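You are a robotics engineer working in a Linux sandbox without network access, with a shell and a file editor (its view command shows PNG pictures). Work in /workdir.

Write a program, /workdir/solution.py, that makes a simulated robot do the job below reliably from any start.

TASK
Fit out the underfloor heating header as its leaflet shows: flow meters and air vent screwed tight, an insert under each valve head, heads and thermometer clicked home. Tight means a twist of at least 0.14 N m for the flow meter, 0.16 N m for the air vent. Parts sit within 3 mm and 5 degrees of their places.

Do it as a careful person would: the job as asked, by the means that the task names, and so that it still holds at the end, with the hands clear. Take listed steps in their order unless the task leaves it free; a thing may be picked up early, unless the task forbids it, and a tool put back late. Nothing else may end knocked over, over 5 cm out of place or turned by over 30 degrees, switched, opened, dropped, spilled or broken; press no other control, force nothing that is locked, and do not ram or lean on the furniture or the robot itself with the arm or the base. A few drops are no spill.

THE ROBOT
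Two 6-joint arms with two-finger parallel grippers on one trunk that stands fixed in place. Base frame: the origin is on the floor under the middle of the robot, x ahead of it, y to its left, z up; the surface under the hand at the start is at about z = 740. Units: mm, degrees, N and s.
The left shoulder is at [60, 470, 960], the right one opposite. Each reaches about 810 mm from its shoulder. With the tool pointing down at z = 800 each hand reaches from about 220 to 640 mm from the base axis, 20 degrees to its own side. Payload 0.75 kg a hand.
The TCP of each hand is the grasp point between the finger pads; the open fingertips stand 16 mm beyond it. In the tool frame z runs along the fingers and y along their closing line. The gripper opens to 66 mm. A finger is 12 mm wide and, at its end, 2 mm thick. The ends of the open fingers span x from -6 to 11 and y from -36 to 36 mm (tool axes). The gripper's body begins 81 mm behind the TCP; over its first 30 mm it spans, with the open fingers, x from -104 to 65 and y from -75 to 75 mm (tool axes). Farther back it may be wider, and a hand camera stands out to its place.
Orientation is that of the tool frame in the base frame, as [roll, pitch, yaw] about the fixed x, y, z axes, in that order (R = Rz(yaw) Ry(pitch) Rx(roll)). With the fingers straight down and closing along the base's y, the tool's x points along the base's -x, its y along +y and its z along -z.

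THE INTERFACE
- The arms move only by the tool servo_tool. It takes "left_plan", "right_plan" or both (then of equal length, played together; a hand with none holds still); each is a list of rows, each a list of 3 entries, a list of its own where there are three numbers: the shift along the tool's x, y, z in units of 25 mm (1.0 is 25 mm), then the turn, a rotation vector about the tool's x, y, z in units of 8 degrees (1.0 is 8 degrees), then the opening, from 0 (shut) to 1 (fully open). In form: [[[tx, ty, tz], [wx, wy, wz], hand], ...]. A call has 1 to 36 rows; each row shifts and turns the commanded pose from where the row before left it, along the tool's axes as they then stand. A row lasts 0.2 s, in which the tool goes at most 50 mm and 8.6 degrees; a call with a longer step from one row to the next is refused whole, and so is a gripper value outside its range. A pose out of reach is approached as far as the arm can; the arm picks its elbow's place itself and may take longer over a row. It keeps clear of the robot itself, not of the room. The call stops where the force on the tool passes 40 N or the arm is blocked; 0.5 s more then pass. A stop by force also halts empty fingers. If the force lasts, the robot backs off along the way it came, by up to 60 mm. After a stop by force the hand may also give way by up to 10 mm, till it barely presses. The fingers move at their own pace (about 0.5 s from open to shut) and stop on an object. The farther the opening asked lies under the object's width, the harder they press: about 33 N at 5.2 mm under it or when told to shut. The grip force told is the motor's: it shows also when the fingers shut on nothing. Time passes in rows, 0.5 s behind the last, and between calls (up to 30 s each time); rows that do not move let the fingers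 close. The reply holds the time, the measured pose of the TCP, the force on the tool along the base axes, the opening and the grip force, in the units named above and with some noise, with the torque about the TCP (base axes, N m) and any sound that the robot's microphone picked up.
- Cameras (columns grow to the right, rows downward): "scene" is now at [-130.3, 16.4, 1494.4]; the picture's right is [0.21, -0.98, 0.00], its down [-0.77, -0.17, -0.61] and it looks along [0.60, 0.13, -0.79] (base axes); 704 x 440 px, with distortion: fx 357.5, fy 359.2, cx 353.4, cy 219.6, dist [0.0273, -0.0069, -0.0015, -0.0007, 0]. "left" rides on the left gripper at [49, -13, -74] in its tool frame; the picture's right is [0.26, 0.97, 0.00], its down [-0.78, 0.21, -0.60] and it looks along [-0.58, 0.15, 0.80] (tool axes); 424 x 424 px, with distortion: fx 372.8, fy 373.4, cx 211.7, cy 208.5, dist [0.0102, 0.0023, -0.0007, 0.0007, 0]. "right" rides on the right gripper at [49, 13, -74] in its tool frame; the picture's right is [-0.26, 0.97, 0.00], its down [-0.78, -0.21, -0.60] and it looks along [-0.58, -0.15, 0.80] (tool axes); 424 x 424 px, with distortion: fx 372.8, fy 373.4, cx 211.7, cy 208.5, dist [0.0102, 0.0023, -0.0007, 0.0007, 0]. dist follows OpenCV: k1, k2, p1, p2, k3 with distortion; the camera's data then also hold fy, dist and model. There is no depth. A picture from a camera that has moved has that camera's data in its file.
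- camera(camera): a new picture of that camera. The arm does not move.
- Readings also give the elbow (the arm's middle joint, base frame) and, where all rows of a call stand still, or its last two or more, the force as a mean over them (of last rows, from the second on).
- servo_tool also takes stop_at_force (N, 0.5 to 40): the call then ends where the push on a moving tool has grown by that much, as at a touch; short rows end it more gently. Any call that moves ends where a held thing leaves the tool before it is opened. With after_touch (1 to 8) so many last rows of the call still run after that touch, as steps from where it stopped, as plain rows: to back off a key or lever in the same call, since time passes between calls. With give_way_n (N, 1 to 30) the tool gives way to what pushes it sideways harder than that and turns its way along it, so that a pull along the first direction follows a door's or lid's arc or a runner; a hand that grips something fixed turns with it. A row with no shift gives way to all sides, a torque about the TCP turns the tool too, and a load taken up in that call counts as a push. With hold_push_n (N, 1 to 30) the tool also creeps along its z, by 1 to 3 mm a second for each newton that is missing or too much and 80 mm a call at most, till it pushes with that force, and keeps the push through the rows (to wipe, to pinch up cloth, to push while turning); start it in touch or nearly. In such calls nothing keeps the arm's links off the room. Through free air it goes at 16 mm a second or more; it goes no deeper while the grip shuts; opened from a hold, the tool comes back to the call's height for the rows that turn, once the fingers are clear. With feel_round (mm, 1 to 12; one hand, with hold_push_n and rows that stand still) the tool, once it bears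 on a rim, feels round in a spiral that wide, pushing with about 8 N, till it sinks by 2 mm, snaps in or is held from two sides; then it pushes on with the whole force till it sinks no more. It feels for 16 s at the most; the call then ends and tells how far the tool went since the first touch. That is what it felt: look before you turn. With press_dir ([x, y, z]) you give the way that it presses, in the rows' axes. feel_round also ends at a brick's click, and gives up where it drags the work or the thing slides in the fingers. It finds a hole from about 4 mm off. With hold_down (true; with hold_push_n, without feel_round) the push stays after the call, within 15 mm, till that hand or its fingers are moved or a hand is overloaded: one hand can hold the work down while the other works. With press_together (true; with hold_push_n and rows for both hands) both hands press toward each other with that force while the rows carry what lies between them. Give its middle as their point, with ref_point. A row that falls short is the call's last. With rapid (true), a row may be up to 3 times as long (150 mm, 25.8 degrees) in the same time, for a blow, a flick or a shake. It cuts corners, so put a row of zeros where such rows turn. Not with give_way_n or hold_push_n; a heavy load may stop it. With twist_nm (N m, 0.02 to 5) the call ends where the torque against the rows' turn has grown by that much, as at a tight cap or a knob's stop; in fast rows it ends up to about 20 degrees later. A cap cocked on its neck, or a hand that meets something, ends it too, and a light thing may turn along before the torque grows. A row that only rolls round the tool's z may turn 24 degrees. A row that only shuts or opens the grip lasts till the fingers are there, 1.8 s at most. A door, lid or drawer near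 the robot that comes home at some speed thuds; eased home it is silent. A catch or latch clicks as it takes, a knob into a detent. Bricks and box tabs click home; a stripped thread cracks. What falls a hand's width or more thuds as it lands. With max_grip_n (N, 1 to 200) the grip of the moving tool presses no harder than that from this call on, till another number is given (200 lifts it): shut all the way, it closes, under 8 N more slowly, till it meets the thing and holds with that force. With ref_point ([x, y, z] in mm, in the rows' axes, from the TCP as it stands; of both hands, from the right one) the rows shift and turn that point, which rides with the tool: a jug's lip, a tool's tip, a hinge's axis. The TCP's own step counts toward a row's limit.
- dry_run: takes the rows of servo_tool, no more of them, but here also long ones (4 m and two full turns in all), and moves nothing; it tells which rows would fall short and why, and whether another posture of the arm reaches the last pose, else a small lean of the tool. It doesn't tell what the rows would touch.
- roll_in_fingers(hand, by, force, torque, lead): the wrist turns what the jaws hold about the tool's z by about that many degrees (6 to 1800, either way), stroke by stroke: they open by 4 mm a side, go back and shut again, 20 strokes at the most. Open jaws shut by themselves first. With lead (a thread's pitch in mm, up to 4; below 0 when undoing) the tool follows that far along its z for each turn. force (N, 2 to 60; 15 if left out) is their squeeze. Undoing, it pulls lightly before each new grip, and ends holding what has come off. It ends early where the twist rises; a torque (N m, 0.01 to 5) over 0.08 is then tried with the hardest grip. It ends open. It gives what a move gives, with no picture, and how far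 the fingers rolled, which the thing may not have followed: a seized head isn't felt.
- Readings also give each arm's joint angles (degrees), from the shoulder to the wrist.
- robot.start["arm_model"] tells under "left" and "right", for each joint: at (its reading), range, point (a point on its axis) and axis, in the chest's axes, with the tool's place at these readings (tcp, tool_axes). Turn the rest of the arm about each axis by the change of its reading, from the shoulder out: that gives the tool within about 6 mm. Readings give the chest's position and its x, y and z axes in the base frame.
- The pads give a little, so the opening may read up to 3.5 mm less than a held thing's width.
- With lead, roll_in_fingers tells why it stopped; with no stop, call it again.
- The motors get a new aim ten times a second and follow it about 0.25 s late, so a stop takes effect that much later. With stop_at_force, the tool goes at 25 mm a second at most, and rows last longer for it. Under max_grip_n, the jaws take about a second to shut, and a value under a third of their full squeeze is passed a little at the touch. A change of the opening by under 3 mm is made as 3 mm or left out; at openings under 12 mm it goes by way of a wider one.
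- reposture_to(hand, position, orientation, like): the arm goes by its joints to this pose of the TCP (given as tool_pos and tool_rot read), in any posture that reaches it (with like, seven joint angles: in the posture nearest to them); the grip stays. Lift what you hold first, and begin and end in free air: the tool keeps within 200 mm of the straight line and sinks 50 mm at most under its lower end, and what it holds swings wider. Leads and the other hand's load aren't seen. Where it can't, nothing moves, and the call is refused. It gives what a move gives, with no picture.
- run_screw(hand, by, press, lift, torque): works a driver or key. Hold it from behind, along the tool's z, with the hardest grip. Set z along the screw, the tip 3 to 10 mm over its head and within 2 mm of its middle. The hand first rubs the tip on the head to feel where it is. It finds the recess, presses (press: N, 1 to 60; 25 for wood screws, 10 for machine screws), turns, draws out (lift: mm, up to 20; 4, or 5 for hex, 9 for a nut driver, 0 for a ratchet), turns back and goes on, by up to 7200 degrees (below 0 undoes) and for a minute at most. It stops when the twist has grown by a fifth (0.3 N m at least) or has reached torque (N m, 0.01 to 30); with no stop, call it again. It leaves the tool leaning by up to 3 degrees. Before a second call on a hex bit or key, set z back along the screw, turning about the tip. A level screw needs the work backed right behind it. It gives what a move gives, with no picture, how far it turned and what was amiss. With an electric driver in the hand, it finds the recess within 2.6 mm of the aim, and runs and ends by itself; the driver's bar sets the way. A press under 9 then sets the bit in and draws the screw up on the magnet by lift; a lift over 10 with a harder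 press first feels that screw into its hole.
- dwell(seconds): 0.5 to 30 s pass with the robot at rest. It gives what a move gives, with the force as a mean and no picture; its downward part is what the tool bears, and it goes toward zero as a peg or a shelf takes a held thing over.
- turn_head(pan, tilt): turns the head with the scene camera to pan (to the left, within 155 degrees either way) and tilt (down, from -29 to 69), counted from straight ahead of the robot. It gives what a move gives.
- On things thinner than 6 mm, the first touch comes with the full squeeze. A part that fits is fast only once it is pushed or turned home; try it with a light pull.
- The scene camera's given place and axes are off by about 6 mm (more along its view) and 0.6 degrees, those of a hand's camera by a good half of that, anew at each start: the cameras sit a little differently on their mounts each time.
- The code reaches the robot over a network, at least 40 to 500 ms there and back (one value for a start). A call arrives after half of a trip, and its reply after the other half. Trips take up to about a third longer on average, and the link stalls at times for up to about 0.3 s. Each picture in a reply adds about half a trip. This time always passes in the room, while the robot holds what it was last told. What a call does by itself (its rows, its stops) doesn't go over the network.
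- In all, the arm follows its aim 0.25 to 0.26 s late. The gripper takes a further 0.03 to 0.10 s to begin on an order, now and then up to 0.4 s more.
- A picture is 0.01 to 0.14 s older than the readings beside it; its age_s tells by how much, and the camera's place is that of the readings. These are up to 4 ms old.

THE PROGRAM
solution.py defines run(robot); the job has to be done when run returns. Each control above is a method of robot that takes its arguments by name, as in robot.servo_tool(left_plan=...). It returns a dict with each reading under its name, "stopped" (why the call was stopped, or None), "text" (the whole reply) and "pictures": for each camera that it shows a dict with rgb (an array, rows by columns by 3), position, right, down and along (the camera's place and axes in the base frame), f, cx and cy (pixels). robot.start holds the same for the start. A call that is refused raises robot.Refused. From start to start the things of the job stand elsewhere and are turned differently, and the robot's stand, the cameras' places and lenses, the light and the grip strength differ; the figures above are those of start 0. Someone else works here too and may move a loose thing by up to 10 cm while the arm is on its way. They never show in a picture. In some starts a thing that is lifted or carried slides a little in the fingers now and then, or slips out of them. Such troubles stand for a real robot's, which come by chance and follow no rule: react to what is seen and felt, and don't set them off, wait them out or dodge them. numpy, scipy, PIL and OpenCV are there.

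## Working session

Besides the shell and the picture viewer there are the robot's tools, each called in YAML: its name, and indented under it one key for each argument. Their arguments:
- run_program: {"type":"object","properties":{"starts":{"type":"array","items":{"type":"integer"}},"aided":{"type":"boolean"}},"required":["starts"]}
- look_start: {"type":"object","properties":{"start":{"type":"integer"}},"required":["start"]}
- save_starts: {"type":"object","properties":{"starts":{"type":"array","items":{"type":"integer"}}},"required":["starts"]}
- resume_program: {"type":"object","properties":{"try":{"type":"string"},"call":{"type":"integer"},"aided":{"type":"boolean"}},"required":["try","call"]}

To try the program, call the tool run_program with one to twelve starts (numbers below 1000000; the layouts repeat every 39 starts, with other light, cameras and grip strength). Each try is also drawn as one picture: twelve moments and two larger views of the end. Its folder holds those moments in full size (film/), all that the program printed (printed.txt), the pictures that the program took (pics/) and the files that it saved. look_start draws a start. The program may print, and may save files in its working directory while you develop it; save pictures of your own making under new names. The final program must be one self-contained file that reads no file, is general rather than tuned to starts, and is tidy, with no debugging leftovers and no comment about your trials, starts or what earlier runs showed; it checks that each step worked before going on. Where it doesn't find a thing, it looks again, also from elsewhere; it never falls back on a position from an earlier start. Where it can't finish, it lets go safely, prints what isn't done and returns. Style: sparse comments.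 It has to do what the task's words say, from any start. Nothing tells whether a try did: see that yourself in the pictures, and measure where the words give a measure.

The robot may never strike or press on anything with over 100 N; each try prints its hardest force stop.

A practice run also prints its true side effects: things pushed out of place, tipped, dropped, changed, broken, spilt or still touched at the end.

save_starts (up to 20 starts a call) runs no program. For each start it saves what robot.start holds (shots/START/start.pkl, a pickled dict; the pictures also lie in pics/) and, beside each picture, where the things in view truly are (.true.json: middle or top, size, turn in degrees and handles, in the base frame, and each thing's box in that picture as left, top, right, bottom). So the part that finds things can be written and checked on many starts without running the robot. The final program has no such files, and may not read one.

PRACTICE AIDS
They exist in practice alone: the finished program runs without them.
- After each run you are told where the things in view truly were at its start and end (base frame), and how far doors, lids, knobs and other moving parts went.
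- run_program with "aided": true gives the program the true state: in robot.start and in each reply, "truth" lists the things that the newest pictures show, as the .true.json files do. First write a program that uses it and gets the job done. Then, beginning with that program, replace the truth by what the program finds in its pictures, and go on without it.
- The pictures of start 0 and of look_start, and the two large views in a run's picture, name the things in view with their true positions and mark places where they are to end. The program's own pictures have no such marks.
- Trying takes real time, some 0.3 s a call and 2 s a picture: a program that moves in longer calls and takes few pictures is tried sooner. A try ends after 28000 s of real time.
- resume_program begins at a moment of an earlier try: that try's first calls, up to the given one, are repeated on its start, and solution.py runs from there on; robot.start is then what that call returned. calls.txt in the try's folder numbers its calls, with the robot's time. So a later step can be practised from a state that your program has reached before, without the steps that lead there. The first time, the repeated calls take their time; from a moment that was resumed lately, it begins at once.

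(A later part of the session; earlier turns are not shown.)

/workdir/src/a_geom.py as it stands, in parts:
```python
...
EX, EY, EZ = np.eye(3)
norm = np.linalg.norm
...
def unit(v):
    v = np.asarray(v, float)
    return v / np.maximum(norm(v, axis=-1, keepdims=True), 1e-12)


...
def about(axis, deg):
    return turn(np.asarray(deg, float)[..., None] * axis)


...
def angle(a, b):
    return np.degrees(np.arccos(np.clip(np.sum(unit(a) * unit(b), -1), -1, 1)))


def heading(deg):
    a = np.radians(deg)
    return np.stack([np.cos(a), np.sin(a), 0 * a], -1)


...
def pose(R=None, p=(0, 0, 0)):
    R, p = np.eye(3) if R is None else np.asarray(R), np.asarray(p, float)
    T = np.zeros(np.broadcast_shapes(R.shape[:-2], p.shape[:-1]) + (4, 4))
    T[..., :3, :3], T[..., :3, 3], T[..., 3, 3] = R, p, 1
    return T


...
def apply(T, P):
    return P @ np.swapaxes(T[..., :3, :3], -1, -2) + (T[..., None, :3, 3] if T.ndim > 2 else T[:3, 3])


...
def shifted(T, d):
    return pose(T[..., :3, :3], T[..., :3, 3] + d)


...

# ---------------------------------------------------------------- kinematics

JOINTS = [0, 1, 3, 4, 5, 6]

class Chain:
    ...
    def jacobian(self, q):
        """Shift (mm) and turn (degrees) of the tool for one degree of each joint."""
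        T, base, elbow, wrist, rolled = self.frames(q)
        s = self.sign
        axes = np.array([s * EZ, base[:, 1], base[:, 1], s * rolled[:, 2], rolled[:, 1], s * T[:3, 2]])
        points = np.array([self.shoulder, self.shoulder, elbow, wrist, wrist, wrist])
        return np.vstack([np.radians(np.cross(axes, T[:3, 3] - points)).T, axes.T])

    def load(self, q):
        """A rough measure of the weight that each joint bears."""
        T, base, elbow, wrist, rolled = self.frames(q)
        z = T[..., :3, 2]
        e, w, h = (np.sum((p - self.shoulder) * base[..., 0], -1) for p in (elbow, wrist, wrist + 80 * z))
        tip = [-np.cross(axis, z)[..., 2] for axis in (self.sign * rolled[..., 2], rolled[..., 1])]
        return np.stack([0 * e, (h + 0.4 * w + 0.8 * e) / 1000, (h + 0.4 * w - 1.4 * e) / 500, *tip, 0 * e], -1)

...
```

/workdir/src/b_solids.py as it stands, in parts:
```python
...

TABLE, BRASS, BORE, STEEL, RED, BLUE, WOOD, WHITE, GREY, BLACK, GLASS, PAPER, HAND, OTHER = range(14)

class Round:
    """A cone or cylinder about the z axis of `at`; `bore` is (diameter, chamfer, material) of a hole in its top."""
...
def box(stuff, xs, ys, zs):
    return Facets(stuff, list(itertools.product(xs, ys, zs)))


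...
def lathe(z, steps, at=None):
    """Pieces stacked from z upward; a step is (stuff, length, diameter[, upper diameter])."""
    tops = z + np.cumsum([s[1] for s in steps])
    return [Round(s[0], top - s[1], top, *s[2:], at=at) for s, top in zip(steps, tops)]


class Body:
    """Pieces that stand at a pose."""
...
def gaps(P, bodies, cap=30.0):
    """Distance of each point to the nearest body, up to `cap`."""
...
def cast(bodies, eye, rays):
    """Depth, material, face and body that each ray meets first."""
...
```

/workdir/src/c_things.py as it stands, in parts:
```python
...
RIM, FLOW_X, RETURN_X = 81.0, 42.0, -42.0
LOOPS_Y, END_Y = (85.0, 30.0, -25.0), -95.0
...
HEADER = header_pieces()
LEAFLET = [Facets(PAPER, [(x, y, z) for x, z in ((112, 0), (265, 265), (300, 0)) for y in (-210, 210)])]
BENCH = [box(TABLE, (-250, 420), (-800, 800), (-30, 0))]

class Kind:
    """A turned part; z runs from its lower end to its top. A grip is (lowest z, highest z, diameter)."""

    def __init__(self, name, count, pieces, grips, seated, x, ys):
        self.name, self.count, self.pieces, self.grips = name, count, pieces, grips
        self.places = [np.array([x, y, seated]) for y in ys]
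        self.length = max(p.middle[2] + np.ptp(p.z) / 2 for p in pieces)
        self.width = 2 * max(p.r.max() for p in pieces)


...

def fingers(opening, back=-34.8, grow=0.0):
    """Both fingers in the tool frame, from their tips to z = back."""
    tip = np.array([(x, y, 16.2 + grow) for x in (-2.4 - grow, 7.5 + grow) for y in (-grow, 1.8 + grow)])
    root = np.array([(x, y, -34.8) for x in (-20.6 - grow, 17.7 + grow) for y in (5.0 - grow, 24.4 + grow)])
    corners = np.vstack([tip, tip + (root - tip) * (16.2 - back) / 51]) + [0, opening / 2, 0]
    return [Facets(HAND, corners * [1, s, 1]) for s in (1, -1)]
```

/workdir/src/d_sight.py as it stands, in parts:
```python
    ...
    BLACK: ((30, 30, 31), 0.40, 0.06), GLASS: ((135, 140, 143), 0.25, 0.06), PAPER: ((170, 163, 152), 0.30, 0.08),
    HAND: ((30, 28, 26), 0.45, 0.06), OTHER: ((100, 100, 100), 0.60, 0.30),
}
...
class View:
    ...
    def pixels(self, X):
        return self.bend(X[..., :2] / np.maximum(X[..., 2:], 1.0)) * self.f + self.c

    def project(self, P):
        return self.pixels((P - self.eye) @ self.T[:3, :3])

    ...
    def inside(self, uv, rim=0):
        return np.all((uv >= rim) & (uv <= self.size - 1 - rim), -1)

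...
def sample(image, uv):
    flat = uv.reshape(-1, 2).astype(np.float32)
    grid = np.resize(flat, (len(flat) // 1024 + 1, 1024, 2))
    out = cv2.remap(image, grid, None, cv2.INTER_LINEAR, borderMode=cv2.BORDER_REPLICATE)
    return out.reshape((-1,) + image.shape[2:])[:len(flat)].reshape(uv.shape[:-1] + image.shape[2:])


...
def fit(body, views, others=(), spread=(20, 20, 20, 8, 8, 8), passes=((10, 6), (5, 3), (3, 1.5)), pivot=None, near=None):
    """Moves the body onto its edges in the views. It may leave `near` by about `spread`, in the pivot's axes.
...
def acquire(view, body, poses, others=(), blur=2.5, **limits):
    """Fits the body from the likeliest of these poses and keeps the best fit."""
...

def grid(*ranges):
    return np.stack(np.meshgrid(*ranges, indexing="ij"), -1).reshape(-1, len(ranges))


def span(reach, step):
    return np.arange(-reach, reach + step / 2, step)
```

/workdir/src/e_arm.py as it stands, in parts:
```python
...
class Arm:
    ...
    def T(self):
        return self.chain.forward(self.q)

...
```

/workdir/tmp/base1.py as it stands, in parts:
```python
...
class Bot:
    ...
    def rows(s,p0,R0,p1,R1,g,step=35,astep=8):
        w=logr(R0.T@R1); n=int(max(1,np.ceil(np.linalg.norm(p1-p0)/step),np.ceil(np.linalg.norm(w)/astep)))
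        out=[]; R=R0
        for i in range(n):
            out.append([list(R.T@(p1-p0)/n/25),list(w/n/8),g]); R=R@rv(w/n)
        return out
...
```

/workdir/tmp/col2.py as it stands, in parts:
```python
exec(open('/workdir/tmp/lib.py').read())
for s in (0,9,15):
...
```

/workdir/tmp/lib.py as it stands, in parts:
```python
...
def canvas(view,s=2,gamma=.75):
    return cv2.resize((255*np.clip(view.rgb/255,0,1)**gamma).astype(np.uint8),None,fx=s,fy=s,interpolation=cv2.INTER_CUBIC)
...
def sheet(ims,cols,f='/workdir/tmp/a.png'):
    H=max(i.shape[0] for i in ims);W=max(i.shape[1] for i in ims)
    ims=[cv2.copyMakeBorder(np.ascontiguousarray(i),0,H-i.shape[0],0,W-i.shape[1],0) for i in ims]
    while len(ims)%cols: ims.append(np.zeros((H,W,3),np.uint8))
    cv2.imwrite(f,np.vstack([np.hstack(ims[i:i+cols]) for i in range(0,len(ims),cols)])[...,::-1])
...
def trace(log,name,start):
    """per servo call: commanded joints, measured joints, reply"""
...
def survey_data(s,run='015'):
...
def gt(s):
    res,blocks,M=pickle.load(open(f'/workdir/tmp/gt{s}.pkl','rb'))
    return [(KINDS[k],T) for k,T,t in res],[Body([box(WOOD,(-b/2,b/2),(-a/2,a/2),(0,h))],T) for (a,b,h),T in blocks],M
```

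```bash
cd /workdir && python3 - <<'E'
s=open('src/b_solids.py').read()
s=s.replace("PAPER, HAND, OTHER = range(14)","PAPER, HAND, MAT, OTHER = range(15)")
open('src/b_solids.py','w').write(s)
s=open('src/d_sight.py').read()
s=s.replace("HAND: ((30, 28, 26), 0.45, 0.06), OTHER:","HAND: ((30, 28, 26), 0.45, 0.06), MAT: ((75, 105, 75), 0.25, 0.04), OTHER:")
g=s[s.index("def grid("):]; s=s[:s.index("def grid(")].rstrip()+"\n"
open('src/d_sight.py','w').write(s)
a=open('src/a_geom.py').read()
a=a.replace("# ---------------------------------------------------------------- kinematics",g+"\n\n# ---------------------------------------------------------------- kinematics")
open('src/a_geom.py','w').write(a)
s=open('src/c_things.py').read()
i,j=s.index("class Kind:"),s.index("def fingers(")
s=s[:i].rstrip()+'''
NEIGHBOURS = [box(OTHER, (-250, 420), (497, 800), (0, 85)), box(OTHER, (-250, 420), (-800, -492), (0, 45))]
BLOCKS = [[box(WOOD, (-55, 55), (-80, 80), (0, 20))], [box(WOOD, (-25, 25), (-62.5, 62.5), (0, 22))]]


class Kind:
    """A turned part; z runs from its lower end to its top.

    A grip is (z, diameter), the best one first; `rests` are the tilts at which it lies still on a table."""

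    def __init__(self, name, pieces, grips, rests, seated, x, ys):
        self.name, self.pieces, self.grips, self.rests = name, pieces, grips, rests
        self.places = [np.array([x, y, seated]) for y in ys]
        self.length = max(p.middle[2] + np.ptp(p.z) / 2 for p in pieces)
        self.width = 2 * max(p.r.max() for p in pieces)
        self.middle = grips[0][0] * EZ
        self.skin = np.vstack([apply(p.at, r * heading(np.arange(0, 360, 30.0)) + z * EZ)
                               for p in pieces if np.ptp(p.z) > 1 for z, r in zip(p.z, p.r)])
        self.sides = self.side_views()

    def side_views(self):
        """Points, their materials and the area that show from each 10 degrees between above and below."""
        views = []
        for R in about(EY, np.arange(0, 181, 10.0)):
            rays = unit(grid(span(50, 1.3), span(22, 1.3), [-400]) @ R.T)
            eye = self.middle + 400 * R[:, 2]
            depth, stuff, _, _ = cast([Body(self.pieces)], eye, rays)
            hits = np.flatnonzero(np.isfinite(depth))
            i = hits[np.linspace(0, len(hits) - 1, 64).astype(int)]
            views.append((eye + depth[i, None] * rays[i] - self.middle, stuff[i], len(hits) * 1.3 ** 2))
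        return [np.array(x) for x in zip(*views)]

    def resting(self, tilt, yaw=0.0, spot=(0, 0, 0)):
        """Its pose when it lies with its middle over a spot."""
        R = about(EY, tilt)
        lift = -((self.skin - self.middle) @ R[2]).min()
        return pose(about(EZ, yaw), spot) @ pose(R, lift * EZ - R @ self.middle)


METER = Kind("flow meter",
             lathe(0, [(BRASS, 13.6, 12.9), (RED, 21, 25.8), (RED, 0.9, 25.8, 23.8), (GLASS, 34, 14.8), (GLASS, 2, 14.8, 11)])
             + [Round(BLACK, z - 0.35, z + 0.35, 15) for z in 41.8 + 6 * np.arange(5)],
             [(25, 26), (29, 26), (52, 15)], [90], 68.5, FLOW_X, LOOPS_Y)
VENT = Kind("air vent",
            lathe(0, [(BRASS, 14, 9.2), (BRASS, 7.8, 21), (BRASS, 2, 27.2, 31.2), (BRASS, 38.2, 31.2), (BLACK, 9.4, 9.4)]),
            [(40, 31), (33, 31), (50, 31)], [90], 67, FLOW_X, [END_Y])
INSERT = Kind("valve insert",
              lathe(0, [(BRASS, 18.1, 14.9), (BRASS, 8.9, 22), (STEEL, 8.5, 2.8)]) + [Round(BLACK, 3.8, 6.5, 15.3)],
              [(23, 22), (25, 22)], [0, 79], 63, RETURN_X, LOOPS_Y)
HEAD = Kind("valve head",
            [Round(WHITE, -46.7, 0, 40, at=pose(about(EX, 180)), bore=(30, 0.1, GREY)), Round(GREY, 3, 9, 40.2)]
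            + lathe(46.7, [(WHITE, 3.3, 40, 33.5), (BLUE, 3, 17.4)]),
            [(28, 40), (36, 40)], [90, 0, 180], 69, RETURN_X, LOOPS_Y)
THERMOMETER = Kind("thermometer", lathe(0, [(STEEL, 15, 7.6), (BLACK, 14, 40.2), (WHITE, 0.2, 37.4)]),
                   [(22, 40), (24, 40)], [0, 43, 90, 180], 66, RETURN_X, [END_Y])
KINDS = [METER, VENT, INSERT, HEAD, THERMOMETER]


class Part(Body):
    def __init__(self, kind, T):
        super().__init__(kind.pieces, T)
        self.kind = kind

    @property
    def middle(self):
        return apply(self.T, self.kind.middle)

    @property
    def axis(self):
        return self.T[:3, 2]


'''+s[j:]
open('src/c_things.py','w').write(s)
E
cat > src/g_find.py <<'E'
# ---------------------------------------------------------------- finding loose things

# material: log brightness, warmth and purpleness as against the table, and their spreads
TONES = {
    TABLE: (-0.1, 0.03, 0.0, 0.28, 0.07, 0.035), BRASS: (-0.2, 1.25, -0.55, 0.4, 0.33, 0.18),
    BORE: (-1.2, 2.1, -0.8, 0.5, 0.6, 0.35), STEEL: (0.2, 0.39, -0.03, 0.48, 0.2, 0.08),
    RED: (-0.25, 1.4, 0.92, 0.35, 0.3, 0.25), BLUE: (-0.27, -0.6, 0.14, 0.36, 0.27, 0.09),
    WOOD: (0.05, 0.82, -0.16, 0.45, 0.1, 0.05), WHITE: (0.72, 0.29, -0.01, 0.27, 0.08, 0.035),
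    GREY: (0.0, 0.29, -0.01, 0.33, 0.09, 0.04), BLACK: (-0.8, 0.28, 0.0, 0.5, 0.14, 0.06),
    GLASS: (0.33, 0.28, 0.01, 0.22, 0.1, 0.06), PAPER: (0.6, 0.33, -0.02, 0.45, 0.12, 0.06),
    HAND: (-0.8, 0.35, -0.01, 0.4, 0.12, 0.05), MAT: (-0.1, 0.29, -0.39, 0.28, 0.08, 0.05),
    OTHER: (0.0, 0.5, 0.0, 0.9, 0.7, 0.45),
}
TONE = np.array([TONES[m] for m in sorted(TONES)], np.float32)
TONE_AXES = np.array([[1 / 3, 1, 1], [1 / 3, 0, -2], [1 / 3, -1, 1]], np.float32)
TABLE_TONE = np.array([4.5, -0.19, -0.02], np.float32)


class Evidence:
    """How much better each material explains a view's colours than the things known to be there, from -1 to 1."""

    def __init__(self, view, bodies):
        self.view, shape = view, tuple((view.size[::-1] + 1) // 2)
        uv = 2.0 * grid(range(shape[0]), range(shape[1]))[:, ::-1]
        depth, stuff, _, _ = (x.reshape(shape) for x in view.cast(bodies, uv))
        self.depth = cv2.erode(np.minimum(depth, 1e4).astype(np.float32), np.ones((3, 3)))
        tone = np.log(view.rgb[::2, ::2] + 4) @ TONE_AXES - TABLE_TONE
        for reach in (0.3, 0.15):
            table = (stuff == TABLE) & np.all(np.abs(tone) < [3 * reach, reach, 0.1], -1)
            if table.sum() > 300:
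                tone -= np.median(tone[table], 0)
        likely = -3.5 * np.log1p(np.square((tone[:, :, None] - TONE[:, :3]) / TONE[:, 3:]).sum(-1) / 4)
        likely -= np.log(TONE[:, 3:]).sum(1)
        known = np.dstack([cv2.dilate((stuff == m).astype(np.uint8), np.ones((3, 3))) > 0 for m in range(len(TONE))])
        known[..., BRASS] |= known[..., STEEL] | known[..., BORE]
        known[..., [TABLE, MAT]] = True
        usual = np.maximum(np.where(known, likely, -99).max(-1), likely[..., OTHER] - 1)
        self.gain = np.tanh((likely - np.maximum(usual, likely[..., WOOD])[..., None]) / 3)
        self.gain[..., WOOD] = np.tanh((likely[..., WOOD] - np.maximum(usual, likely[..., BRASS])) / 3)

    def at(self, P, stuff):
        """The gain at these points, and how much it counts."""
        X = (P - self.view.eye) @ self.view.T[:3, :3]
        uv, distance = self.view.pixels(X), norm(X, axis=-1)
        u, v = np.moveaxis(np.clip(np.round(uv / 2), 0, np.array(self.depth.shape[::-1]) - 1).astype(int), -1, 0)
        shown = self.view.inside(uv) & (X[..., 2] > 20) & (distance < self.depth[v, u] + 6)
        return self.gain[v, u, stuff], shown * np.minimum(self.view.f[0] / distance, 1.5) ** 2

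    def sees(self, P, rim=30):
        X = (P - self.view.eye) @ self.view.T[:3, :3]
        return self.view.inside(self.view.pixels(X), -rim) & (X[..., 2] > 20)


def fused(proofs, P, stuff):
    gain, weight = np.moveaxis([proof.at(P, stuff) for proof in proofs], 1, 0)
    return (gain * weight).sum(0) / (weight.sum(0) + 0.02)


def likeness(kind, poses, proofs):
    """How well the colours suit a part at each pose, from -1 to 1, and how much of it is seen."""
    middles, axes = apply(poses, kind.middle[None])[:, 0], poses[:, :3, 2]
    total, seen, best = np.zeros((3, len(poses)))
    for proof in proofs:
        i = np.flatnonzero(proof.sees(middles))
        to = unit(proof.view.eye - middles[i])
        y = unit(np.cross(axes[i], to))
        k = np.round(angle(axes[i], to) / 10).astype(int)
        P = middles[i, None] + kind.sides[0][k] @ np.stack([np.cross(y, axes[i]), y, axes[i]], 1)
        gain, weight = proof.at(P, kind.sides[1][k])
        total[i] += (gain * weight).mean(1)
        seen[i] += weight.mean(1)
        best[i] = np.maximum(best[i], (weight > 0).mean(1))
    return total / (seen + 0.02), best


def refit(part, views, others, doubt=6.0, rise=None, lean=6.0):
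    """Fits a part that is off by about `doubt` mm."""
    scale = min(v.f[0] / norm(v.eye - part.middle) for v in views)
    passes = [(int(r), r * 0.6) for r in (16, 9, 5) if r < 2.5 * doubt * scale] + [(4, 2.2), (3, 1.5)]
    spread = (doubt, doubt, rise or doubt, lean, lean, 2 * lean)
    return fit(part, views, others, spread, passes, pose(None, part.middle))[0]


def candidates(kind, proofs, spots, others, count):
    """The likeliest parts of a kind that lie on these spots, as (quality, area explained, part)."""
    colours = np.argsort(-np.bincount(kind.sides[1].ravel()))[:1 + (kind is THERMOMETER)]
    poses = []
    for tilt in kind.rests:
        height = apply(kind.resting(tilt), kind.middle)
        seeds = spots[np.max([fused(proofs, spots + height, m) for m in colours], 0) > 0.15]
        yaws = np.arange(0, 360 if tilt % 180 else 1, 15.0)
        poses.append(kind.resting(tilt, yaws[:, None], seeds[None]).reshape(-1, 4, 4))
    poses = np.concatenate(poses)
    if not len(poses):
        return []
    like, shown = np.concatenate([likeness(kind, p, proofs) for p in np.array_split(poses, len(poses) // 4000 + 1)], 1)
    scores, middles, found = like * np.minimum(shown / 0.7, 1), apply(poses, kind.middle[None])[:, 0], []
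    for _ in range(count):
        if scores.max() < 0.15:
            break
        here = norm(middles - middles[scores.argmax()], axis=1) < 0.8 * kind.width
        near = sorted((p for p in proofs if p.sees(middles[scores.argmax()], 0)),
                      key=lambda p: -p.at(middles[scores.argmax()] + 12 * heading(np.arange(0, 360, 60)), 0)[1].sum())[:4]
        tried, local = [], np.where(here, scores, -1)
        while near and local.max() > 0.7 * scores.max() and len(tried) < 4:
            part = Part(kind, poses[local.argmax()])
            local[angle(poses[:, :3, 2], part.axis) < 35] = -1
            agreement = refit(part, [p.view for p in near], others, 4.0, 2.5)
            like, shown = np.ravel(likeness(kind, part.T[None], proofs))
            quality = (like + 1.5 * agreement) / 2 * min(shown / 0.7, 1)
            tried.append((quality, like * kind.sides[2][round(angle(part.axis, EZ) / 10)], part))
        found += sorted(tried, key=lambda t: -t[0])[:1]
        scores[here] = -1
    return found


def overlap(a, b):
    core = apply(a.T, np.linspace(0.2, 0.8, 5)[:, None] * a.kind.length * EZ)
    return gaps(core, [b]).min() < 2


def find_parts(wanted, proofs, spots, others):
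    """Up to so many parts of each wanted kind."""
    found, parts = [], []
    for kind, count in wanted.items():
        found += candidates(kind, proofs, spots, others, count + 3) if count else []
    for quality, area, part in sorted(found, key=lambda f: -f[0] ** 2 * abs(f[1]) ** 0.5):
        part.quality = quality, area
        if quality > 0.4 and not any(overlap(part, p) for p in parts):
            parts.append(part)
    parts.sort(key=lambda p: -p.quality[0])
    return [p for kind, count in wanted.items() for p in [p for p in parts if p.kind is kind][:count]]


def find_blocks(proofs, frame, others):
    """The wooden blocks on the table."""
    xs, ys = np.arange(-250, 260, 3.0), span(470, 3.0)
    P = apply(frame, grid(xs, ys, [20]))
    mask = (fused(proofs, P, WOOD) > 0.2) & (gaps(P - 12 * EZ, others[:2]) > 2)
    mask = cv2.morphologyEx(mask.reshape(len(xs), -1).astype(np.uint8), cv2.MORPH_OPEN, np.ones((5, 5)))
    count, labels = cv2.connectedComponents(mask)
    found = [(0.25, None)] * len(BLOCKS)
    for label in range(1, count):
        cells = np.argwhere(labels == label)
        (x, y), size, yaw = cv2.minAreaRect((3.0 * cells + [xs[0], ys[0]]).astype(np.float32))
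        for k, pieces in enumerate(BLOCKS):
            full = np.ptp(pieces[0].corners, axis=0)[:2]
            if 0.4 < 9 * len(cells) / full.prod() < 1.4:
                block = Body(pieces, frame @ pose(about(EZ, yaw + 90 * (size[0] > size[1])), [x, y, 0]))
                views = [p.view for p in proofs if p.sees(block.T[:3, 3])]
                agreement = fit(block, views, others, (10, 10, 1, 0.3, 0.3, 8), ((16, 10), (8, 5), (5, 3), (3, 1.5)))[0]
                found[k] = max(found[k], (agreement, block), key=lambda f: f[0])
    return [block for _, block in found if block]
E
cat > tmp/t_find.py <<'E'
exec(open('/workdir/tmp/lib.py').read())
def spots_on(H,bodies):
    P=apply(H,grid(np.arange(-250,270,4.),span(480,4.),[0]))
    for b in bodies:
        top=b.pieces[0].corners[:,2].max(); P[gaps(P+(top-1)*EZ,[Body(b.pieces[:1],b.T)],5)<0,2]=b.T[2,3]+top
    return P
for s in map(int,sys.argv[2:]):
    V,things,H,_,_=survey_data(s); P,blocks,M=gt(s); V=[v for t,v in V if t in sys.argv[1].split(',')]
    world=[Body(HEADER,H),Body(LEAFLET,H),Body(BENCH,H)]; t0=time.time()
    proofs=[Evidence(v,world) for v in V]; t1=time.time(); B=find_blocks(proofs,H,world); t2=time.time()
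    print(s,'blocks',[min(norm(b.T[:3,3]-g.T[:3,3]) for g in blocks).round(1) for b in B])
    parts=find_parts({k:len(k.places)+1 for k in KINDS},proofs,spots_on(H,B+world[:1]),world+B); t3=time.time(); o=[]
    for p in parts:
        d,a=min((norm(apply(T,k.middle)-p.middle),angle(T[:3,2],p.axis)) for k,T in P if k is p.kind); o.append('%s %.2f%s'%(p.kind.name.split()[-1][:4],p.quality[0],'' if d<2.5 and a<6 else '(%.0fmm %.0fd)'%(d,a)))
    print('  ',', '.join(o),'| missing',[k.name for k,T in P if not any(p.kind is k and norm(apply(T,k.middle)-p.middle)<6 for p in parts)],'%.1f %.1f %.1f'%(t1-t0,t2-t1,t3-t2))
E
export OMP_NUM_THREADS=1 OPENBLAS_NUM_THREADS=1; python3 tmp/t_find.py survey,cal 0 1 2 3 8 9 > tmp/o0.txt 2>&1 & python3 tmp/t_find.py survey,cal 14 15 24 25 29 36 > tmp/o1.txt 2>&1; wait; cat tmp/o0.txt tmp/o1.txt
```

```text
0 blocks [np.float64(1.3), np.float64(2.2)]
Traceback (most recent call last):
  File "/workdir/tmp/t_find.py", line 12, in <module>
    parts=find_parts({k:len(k.places)+1 for k in KINDS},proofs,spots_on(H,B+world[:1]),world+B); t3=time.time(); o=[]
  File "/workdir/src/g_find.py", line 126, in find_parts
    found += candidates(kind, proofs, spots, others, count + 3) if count else []
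             ~~~~~~~~~~^^^^^^^^^^^^^^^^^^^^^^^^^^^^^^^^^^^^^^^^
  File "/workdir/src/g_find.py", line 92, in candidates
    poses.append(kind.resting(tilt, yaws[:, None], seeds[None]).reshape(-1, 4, 4))
                 ~~~~~~~~~~~~^^^^^^^^^^^^^^^^^^^^^^^^^^^^^^^^^^
  File "/workdir/src/c_things.py", line 64, in resting
    return pose(about(EZ, yaw), spot) @ pose(R, lift * EZ - R @ self.middle)
                ~~~~~^^^^^^^^^
  File "/workdir/src/a_geom.py", line 35, in about
    return turn(np.asarray(deg, float)[..., None] * axis)
  File "/workdir/src/a_geom.py", line 27, in turn
    return Rotation.from_rotvec(np.radians(v)).as_matrix()
           ~~~~~~~~~~~~~~~~~~~~^^^^^^^^^^^^^^^
  File "scipy/spatial/transform/_rotation.pyx", line 1280, in scipy.spatial.transform._rotation.Rotation.from_rotvec
ValueError: Expected `rot_vec` to have shape (3,) or (N, 3), got (24, 1, 3)
14 blocks [np.float64(0.6), np.float64(0.7)]
Traceback (most recent call last):
  File "/workdir/tmp/t_find.py", line 12, in <module>
    parts=find_parts({k:len(k.places)+1 for k in KINDS},proofs,spots_on(H,B+world[:1]),world+B); t3=time.time(); o=[]
  File "/workdir/src/g_find.py", line 126, in find_parts
    found += candidates(kind, proofs, spots, others, count + 3) if count else []
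             ~~~~~~~~~~^^^^^^^^^^^^^^^^^^^^^^^^^^^^^^^^^^^^^^^^
  File "/workdir/src/g_find.py", line 92, in candidates
    poses.append(kind.resting(tilt, yaws[:, None], seeds[None]).reshape(-1, 4, 4))
                 ~~~~~~~~~~~~^^^^^^^^^^^^^^^^^^^^^^^^^^^^^^^^^^
  File "/workdir/src/c_things.py", line 64, in resting
    return pose(about(EZ, yaw), spot) @ pose(R, lift * EZ - R @ self.middle)
                ~~~~~^^^^^^^^^
  File "/workdir/src/a_geom.py", line 35, in about
    return turn(np.asarray(deg, float)[..., None] * axis)
  File "/workdir/src/a_geom.py", line 27, in turn
    return Rotation.from_rotvec(np.radians(v)).as_matrix()
           ~~~~~~~~~~~~~~~~~~~~^^^^^^^^^^^^^^^
  File "scipy/spatial/transform/_rotation.pyx", line 1280, in scipy.spatial.transform._rotation.Rotation.from_rotvec
ValueError: Expected `rot_vec` to have shape (3,) or (N, 3), got (24, 1, 3)
```

```bash
cd /workdir && python3 - <<'E'
s=open('src/a_geom.py').read()
s=s.replace("    return Rotation.from_rotvec(np.radians(v)).as_matrix()","    return Rotation.from_rotvec(np.radians(v).reshape(-1, 3)).as_matrix().reshape(np.shape(v) + (3,))")
open('src/a_geom.py','w').write(s)
E
export OMP_NUM_THREADS=1 OPENBLAS_NUM_THREADS=1; python3 tmp/t_find.py survey,cal 0 1 2 3 8 9 > tmp/o0.txt 2>&1 & python3 tmp/t_find.py survey,cal 14 15 24 25 29 36 > tmp/o1.txt 2>&1; wait; cat tmp/o0.txt tmp/o1.txt | sed 's/np.float64//g'
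```

```text
0 blocks [(1.3), (2.2)]
   mete 0.67(5mm 1d), mete 0.64, mete 0.52(4mm 5d), vent 0.56, inse 0.60, inse 0.52, head 0.88, head 0.83, head 0.76, ther 0.62(334mm 100d), ther 0.45(298mm 87d) | missing ['valve insert', 'thermometer'] 1.5 0.4 9.5
1 blocks [(0.6), (0.6)]
   mete 0.82, mete 0.79, mete 0.74, vent 0.49(7mm 5d), inse 0.60, inse 0.60, inse 0.48, head 0.80, head 0.78, head 0.74, ther 0.67 | missing ['air vent'] 1.4 0.3 10.4
2 blocks [(0.6), (0.9)]
   mete 0.73, mete 0.69, mete 0.61, vent 0.54, inse 0.63, inse 0.43, head 0.77, head 0.75, head 0.66, ther 0.59 | missing ['valve insert'] 1.4 0.4 10.6
3 blocks [(1.3), (0.3)]
   mete 0.73, mete 0.72, mete 0.58, vent 0.63, inse 0.58, inse 0.51, head 0.80, head 0.75, head 0.72, ther 0.65(363mm 92d) | missing ['valve insert', 'thermometer'] 1.4 0.3 10.0
8 blocks [(1.0), (1.0)]
   mete 0.74, mete 0.70, mete 0.68, vent 0.60, inse 0.58, inse 0.52, inse 0.52, head 0.84(3mm 1d), head 0.82(3mm 1d), head 0.77, ther 0.49(484mm 93d), ther 0.46(308mm 93d) | missing ['thermometer'] 1.4 0.3 9.7
9 blocks [(0.9), (0.5)]
   mete 0.69, mete 0.67, mete 0.61, vent 0.58, inse 0.51, inse 0.46, inse 0.42, head 0.83, head 0.83, head 0.81, ther 0.58 | missing [] 1.4 0.3 8.2
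14 blocks [(0.6), (0.7)]
   mete 0.77, mete 0.75, mete 0.71, vent 0.60, inse 0.58, inse 0.53, inse 0.52, head 0.75, head 0.75, head 0.74 | missing ['thermometer'] 1.5 0.4 8.2
15 blocks [(0.4), (1.1)]
   mete 0.69, mete 0.63, mete 0.61, vent 0.60, inse 0.58, inse 0.50, inse 0.46, head 0.85, head 0.78, head 0.72, ther 0.63 | missing [] 1.4 0.4 9.0
24 blocks [(0.7), (0.6)]
   mete 0.75, mete 0.64, mete 0.58, vent 0.59, inse 0.62, inse 0.54, inse 0.53, head 0.81, head 0.75, head 0.75, ther 0.70 | missing [] 1.4 0.3 11.4
25 blocks [(0.7), (1.1)]
   mete 0.80, mete 0.71, mete 0.65, vent 0.60, inse 0.59, inse 0.59, inse 0.57, head 0.84, head 0.76, head 0.72, ther 0.67 | missing [] 1.3 0.3 12.3
29 blocks [(0.7), (1.3)]
   mete 0.68, mete 0.68, mete 0.64, vent 0.59, inse 0.53, inse 0.45, head 0.83, head 0.81, head 0.69, ther 0.62(3mm 7d) | missing ['valve insert'] 1.3 0.3 11.1
36 blocks [(1.0), (0.9)]
   mete 0.72, mete 0.70, mete 0.61, vent 0.45, inse 0.59, inse 0.56, inse 0.50, head 0.78, head 0.72, head 0.71, ther 0.68(4mm 2d) | missing [] 1.4 0.4 9.2
```

```bash
cd /workdir && cat > tmp/t_gain.py <<'E'
exec(open('/workdir/tmp/lib.py').read())
ims=[]
for s in map(int,sys.argv[1:]):
    V,things,H,_,_=survey_data(s); P,blocks,M=gt(s); world=[Body(HEADER,H),Body(LEAFLET,H),Body(BENCH,H)]
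    proofs=[Evidence(v,world) for t,v in V if t!='scene']; sv=[p for p,(t,v) in zip(proofs,V) if t=='survey']
    ims+=[canvas(p.view,.5,1) for p in sv]
    for ch in ([BRASS,WHITE,RED],[GLASS,BLACK,WOOD]): ims+=[(np.clip(p.gain[...,ch],0,1)*255).astype(np.uint8) for p in sv]
    for k,T in P: print(k.name,np.ravel(likeness(k,T[None],sv)),np.ravel(likeness(k,T[None],proofs)),end='; ')
    print()
sheet(ims,6)
E
python3 tmp/t_gain.py 0 3
```

```text
valve insert [0.53 1.  ] [0.38 1.  ]; valve insert [0.53 1.  ] [0.54 1.  ]; valve insert [0.52 1.  ] [0.45 1.  ]; flow meter [0.74 1.  ] [0.64 1.  ]; valve head [0.85 1.  ] [0.86 1.  ]; flow meter [0.72 1.  ] [0.55 1.  ]; valve head [0.9 1. ] [0.86 1.  ]; flow meter [0.75 1.  ] [0.51 1.  ]; valve head [0.88 0.95] [0.85 1.  ]; air vent [0.57 1.  ] [0.63 1.  ]; thermometer [0.65 1.  ] [0.61 1.  ]; 
valve insert [0.38 0.89] [0.36 1.  ]; valve insert [0.55 1.  ] [0.42 1.  ]; valve insert [0.49 1.  ] [0.35 1.  ]; flow meter [0.6 1. ] [0.65 1.  ]; valve head [0.84 0.88] [0.81 0.88]; flow meter [0.63 1.  ] [0.53 1.  ]; valve head [0.91 1.  ] [0.83 1.  ]; flow meter [0.79 1.  ] [0.63 1.  ]; valve head [0.82 1.  ] [0.81 1.  ]; air vent [0.75 1.  ] [0.7 1. ]; thermometer [0.74 1.  ] [0.46 1.  ]; 
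```

View /workdir/tmp/a.png

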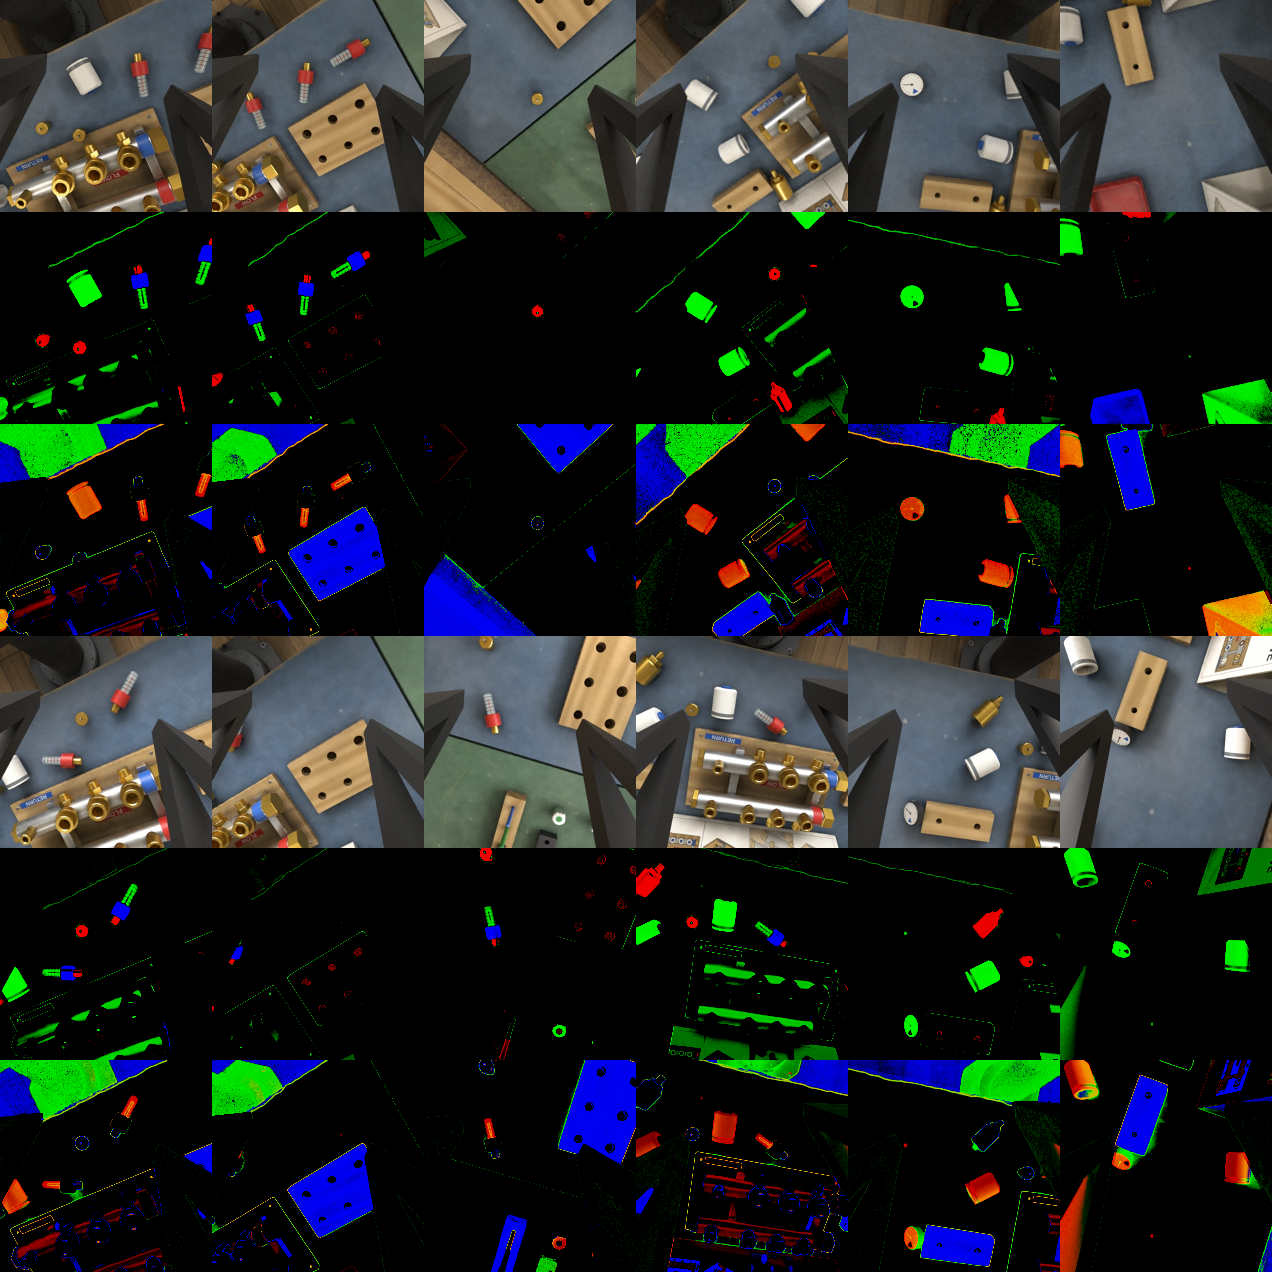

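```bash
cd /workdir && python3 - <<'E'
s=open('src/c_things.py').read()
s=s.replace('''            hits = np.flatnonzero(np.isfinite(depth))
            i = hits[np.linspace(0, len(hits) - 1, 64).astype(int)]
            views.append((eye + depth[i, None] * rays[i] - self.middle, stuff[i], len(hits) * 1.3 ** 2))''','''            image = stuff.reshape(len(span(50, 1.3)), -1).astype(np.uint8)
            even = cv2.morphologyEx(image, cv2.MORPH_GRADIENT, np.ones((3, 3))).ravel() == 0
            hits = np.flatnonzero(np.isfinite(depth) & even)
            i = hits[np.linspace(0, len(hits) - 1, 64).astype(int)]
            views.append((eye + depth[i, None] * rays[i] - self.middle, stuff[i], np.isfinite(depth).sum() * 1.3 ** 2))''')
open('src/c_things.py','w').write(s)
s=open('src/g_find.py').read()
s=s.replace("        self.depth = cv2.erode(np.minimum(depth, 1e4).astype(np.float32), np.ones((3, 3)))","        self.depth = cv2.erode(np.where(stuff == OTHER, 0, depth).astype(np.float32), np.ones((3, 3)))")
open('src/g_find.py','w').write(s)
E
sed -i 's/np.arange(-250,270,4.)/np.arange(-240,270,4.)/' tmp/t_find.py
export OMP_NUM_THREADS=1 OPENBLAS_NUM_THREADS=1; python3 tmp/t_find.py survey 0 1 2 3 8 9 > tmp/o0.txt 2>&1 & python3 tmp/t_find.py survey 14 15 24 25 29 36 > tmp/o1.txt 2>&1; wait; cat tmp/o0.txt tmp/o1.txt | sed 's/np.float64//g'
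cat > tmp/t_top.py <<'E'
exec(open('/workdir/tmp/lib.py').read())
ims=[]
for s in map(int,sys.argv[1:]):
    V,things,H,_,_=survey_data(s); v=V[-1][1]; b=Body(HEADER,H); print(acquire(v,b,shifted(H,grid(span(20,4),span(20,4),[0])),[Body(BENCH,H)],blur=1.5,spread=(20,20,8,.7,.7,2))[0]); H=b.T
    xs,ys=np.arange(400,-300,-1.5),np.arange(900,-900,-1.5); P=apply(H,grid(xs,ys,[0])); im=sample(v.rgb,v.project(P)).reshape(len(xs),-1,3).astype(np.uint8).copy()
    for y in(500,-500,420): cv2.line(im,(int((900-y)/1.5),0),(int((900-y)/1.5),999),(255,255,0))
    for x in(-250,112,300): cv2.line(im,(0,int((400-x)/1.5)),(2000,int((400-x)/1.5)),(255,255,0))
    ims.append(im)
sheet(ims,1)
E
python3 tmp/t_top.py 9 24
```

```text
0 blocks [(1.9), (2.5)]
   mete 0.86, mete 0.84, mete 0.81, vent 0.63, inse 0.98, inse 0.83, inse 0.78, head 1.02, head 0.89, head 0.88, ther 0.88 | missing [] 0.4 0.1 3.5
1 blocks [(1.1), (0.3)]
   mete 0.87(3mm 7d), mete 0.85, vent 0.75, inse 1.05, inse 0.92, inse 0.83, head 0.86, head 0.85, head 0.80, ther 0.78 | missing ['flow meter'] 0.3 0.1 3.9
2 blocks [(1.6), (1.2)]
   mete 0.81, mete 0.79, vent 0.70, inse 1.04, inse 0.76, head 0.91, head 0.84, head 0.81, ther 0.78 | missing ['valve insert', 'flow meter'] 0.4 0.1 3.5
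3 blocks [(1.6), (0.8)]
   mete 0.88, mete 0.85, mete 0.80, vent 0.77, inse 0.92, inse 0.83, inse 0.78, head 1.00, head 0.97, head 0.79, ther 0.71 | missing [] 0.4 0.1 3.9
8 blocks [(1.1), (1.6)]
   mete 0.89, mete 0.78, mete 0.72, vent 0.69, inse 1.02, inse 0.78, inse 0.75, head 0.97, head 0.91, head 0.81, ther 0.72 | missing [] 0.3 0.1 4.0
9 blocks [(1.1), (0.7)]
   mete 0.88, mete 0.81, mete 0.78, vent 0.65, inse 0.78, inse 0.69, inse 0.67, head 0.94, head 0.87, head 0.85, ther 0.72 | missing [] 0.4 0.1 4.2
14 blocks [(0.9), (1.4)]
   mete 0.84, mete 0.83, mete 0.82, vent 0.69, inse 0.89, inse 0.87, inse 0.80, head 0.87, head 0.85, head 0.80, ther 0.51 | missing [] 0.4 0.1 2.8
15 blocks [(0.2), (1.6)]
   mete 0.88, mete 0.86, mete 0.77, vent 0.74, inse 0.77, inse 0.71, head 0.96, head 0.84, ther 0.83(3mm 2d) | missing ['valve head', 'valve insert'] 0.4 0.1 3.5
24 blocks [(0.6), (0.6)]
   mete 0.87, mete 0.75, mete 0.74, vent 0.76, inse 0.88, inse 0.82, head 0.86, head 0.80, head 0.75, ther 0.78 | missing ['valve insert'] 0.4 0.1 4.0
25 blocks [(1.2), (1.0)]
   mete 0.77, mete 0.73, mete 0.52(1mm 8d), vent 0.80, inse 0.96, inse 0.87, head 0.93, head 0.89, head 0.87, ther 0.85 | missing ['valve insert'] 0.4 0.1 4.3
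29 blocks [(0.7), (1.2)]
   mete 0.77, mete 0.73(3mm 1d), mete 0.65, inse 0.72, inse 0.70, inse 0.59, inse 0.58(292mm 78d), head 1.05, head 0.92, head 0.89(3mm 1d), ther 0.74, ther 0.62(182mm 101d) | missing ['air vent'] 0.3 0.1 2.9
36 blocks [(1.2), (1.0)]
   mete 0.86, mete 0.81, mete 0.77, vent 0.53, inse 0.99, inse 0.99, inse 0.90, head 0.92, head 0.85, head 0.85, ther 0.89 | missing [] 0.4 0.1 3.7
0.46177505482022335
0.44553970692645545
```

View /workdir/tmp/a.png

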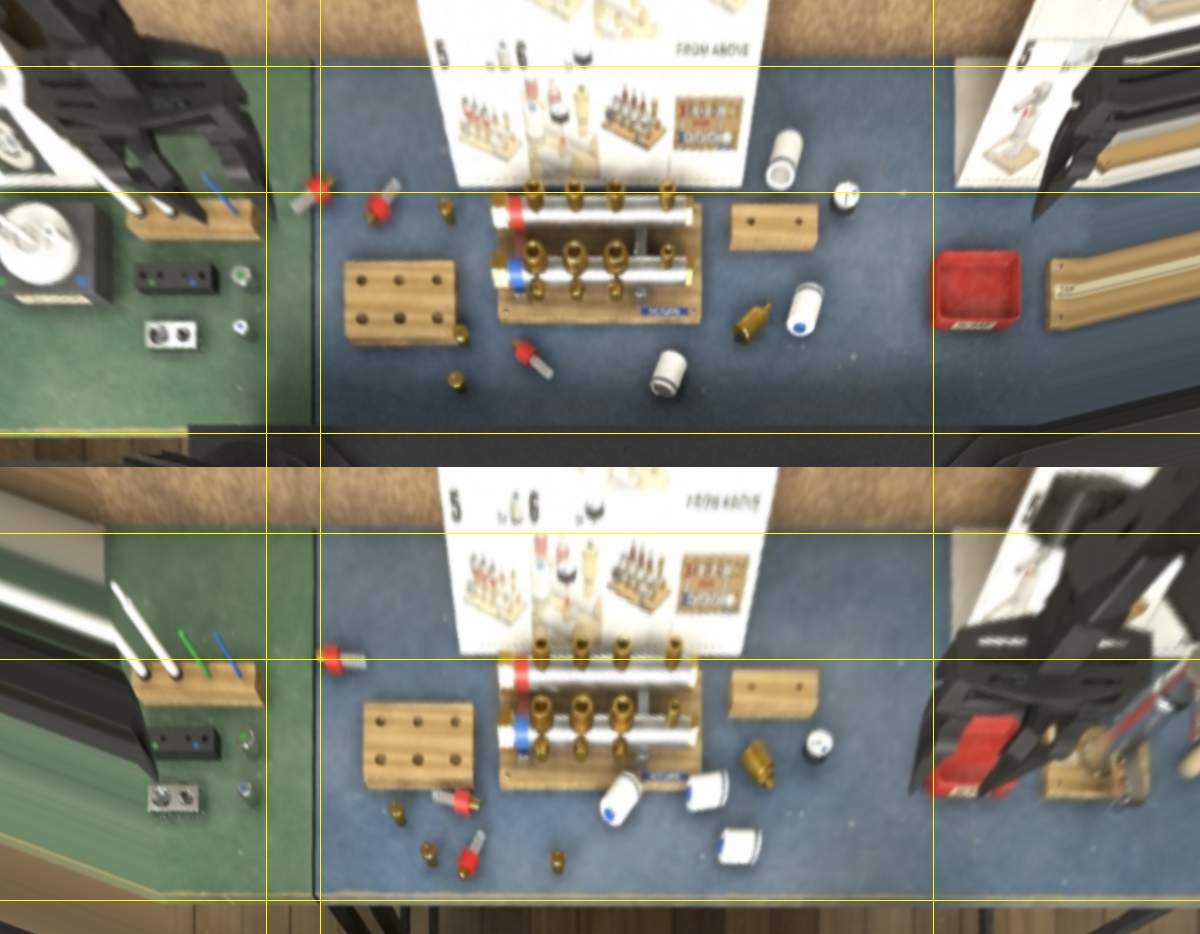

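```bash
cd /workdir && cat > tmp/kp.py <<'E'
exec(open('/workdir/tmp/lib.py').read())
start=pickle.load(open('shots/0/start.pkl','rb')); rows=[]
for run in('010','011','012','013','014'):
    try:
        log=pickle.load(open(f'runs/{run}_start0/log.pkl','rb'))[0]
        while log[0][0]!='reposture_to' or log[0][1]['hand']!='left': log=log[1:]
        ch,tr=trace(log,'left',start)
    except Exception as e: print(run,e); continue
    for i,c,q,r,a in tr:
        if r['stopped']: break
        J=ch.jacobian(q); F=np.array(r['left_ft_force']); M=np.array(r['left_wrist_torque'])
        tau=np.degrees(J[:3]).T@F/1000+J[3:].T@M; rows.append(np.r_[c-q,tau,ch.load(q),norm(F),int(run)])
R=np.array(rows); R=R[np.isfinite(R).all(1)]; print(len(R))
for j in range(6):
  for run in (11,12,13,0):
    S=R[R[:,-1]==run] if run else R
    A=np.c_[np.radians(S[:,j]),S[:,12+j],np.ones(len(S))]; x=least_squares(lambda x:A@x-S[:,6+j],np.zeros(3),loss='soft_l1',f_scale=.1).x; print(j+1,run,x,'res',np.median(np.abs(A@x-S[:,6+j])).round(3),'lag range',S[:,j].min().round(2),S[:,j].max().round(2))
E
python3 tmp/kp.py
```

```text
014 [Errno 2] No such file or directory: 'runs/014_start0/log.pkl'
140
1 11 [-46.03   0.     0.14] res 0.355 lag range -0.02 0.61
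1 12 [-228.58   -1.45    0.19] res 0.206 lag range -0.02 0.22
1 13 [-785.77  370.89   -1.  ] res 0.779 lag range -0.27 0.11
1 0 [-431.14   -0.     -0.01] res 0.862 lag range -0.37 0.61
2 11 [-17.44  -5.21   1.14] res 0.449 lag range -1.21 4.03
2 12 [-57.53   0.7   -1.56] res 0.122 lag range -1.21 0.3
2 13 [ 51.55 -13.32  14.79] res 0.489 lag range -1.49 -0.03
2 0 [-37.23   2.07  -1.58] res 0.507 lag range -2.24 4.03
3 11 [-225.28   -4.87    0.96] res 0.441 lag range -0.79 0.08
3 12 [-490.35    0.77   -3.73] res 0.02 lag range -0.89 0.34
3 13 [-37.46  49.71 -39.26] res 0.528 lag range -1.67 -0.01
3 0 [-149.78    5.79   -3.49] res 1.181 lag range -1.67 0.34
4 11 [-26.18  -7.29   0.15] res 0.103 lag range -0.05 4.75
4 12 [15.73  2.8   0.05] res 0.153 lag range -0.05 0.42
4 13 [-11.61   0.71  -0.03] res 0.096 lag range -0.36 0.79
4 0 [-7.74  0.73 -0.03] res 0.101 lag range -0.36 4.75
5 11 [-40.72  -1.51  -0.1 ] res 0.67 lag range -2.42 0.74
5 12 [838.42  -1.63  -3.84] res 0.17 lag range -0.18 0.39
5 13 [ 6.1  -0.75  3.33] res 0.363 lag range -0.53 1.08
5 0 [24.75  3.21  1.7 ] res 0.596 lag range -2.42 1.08
6 11 [ 0.47  0.   -0.  ] res 0.022 lag range -4.24 0.32
6 12 [-19.12  -0.01   0.04] res 0.019 lag range -0.91 0.12
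6 13 [-3.15 -0.49 -0.03] res 0.046 lag range -1.07 0.7
6 0 [-0.13  0.   -0.01] res 0.053 lag range -4.24 0.7
```

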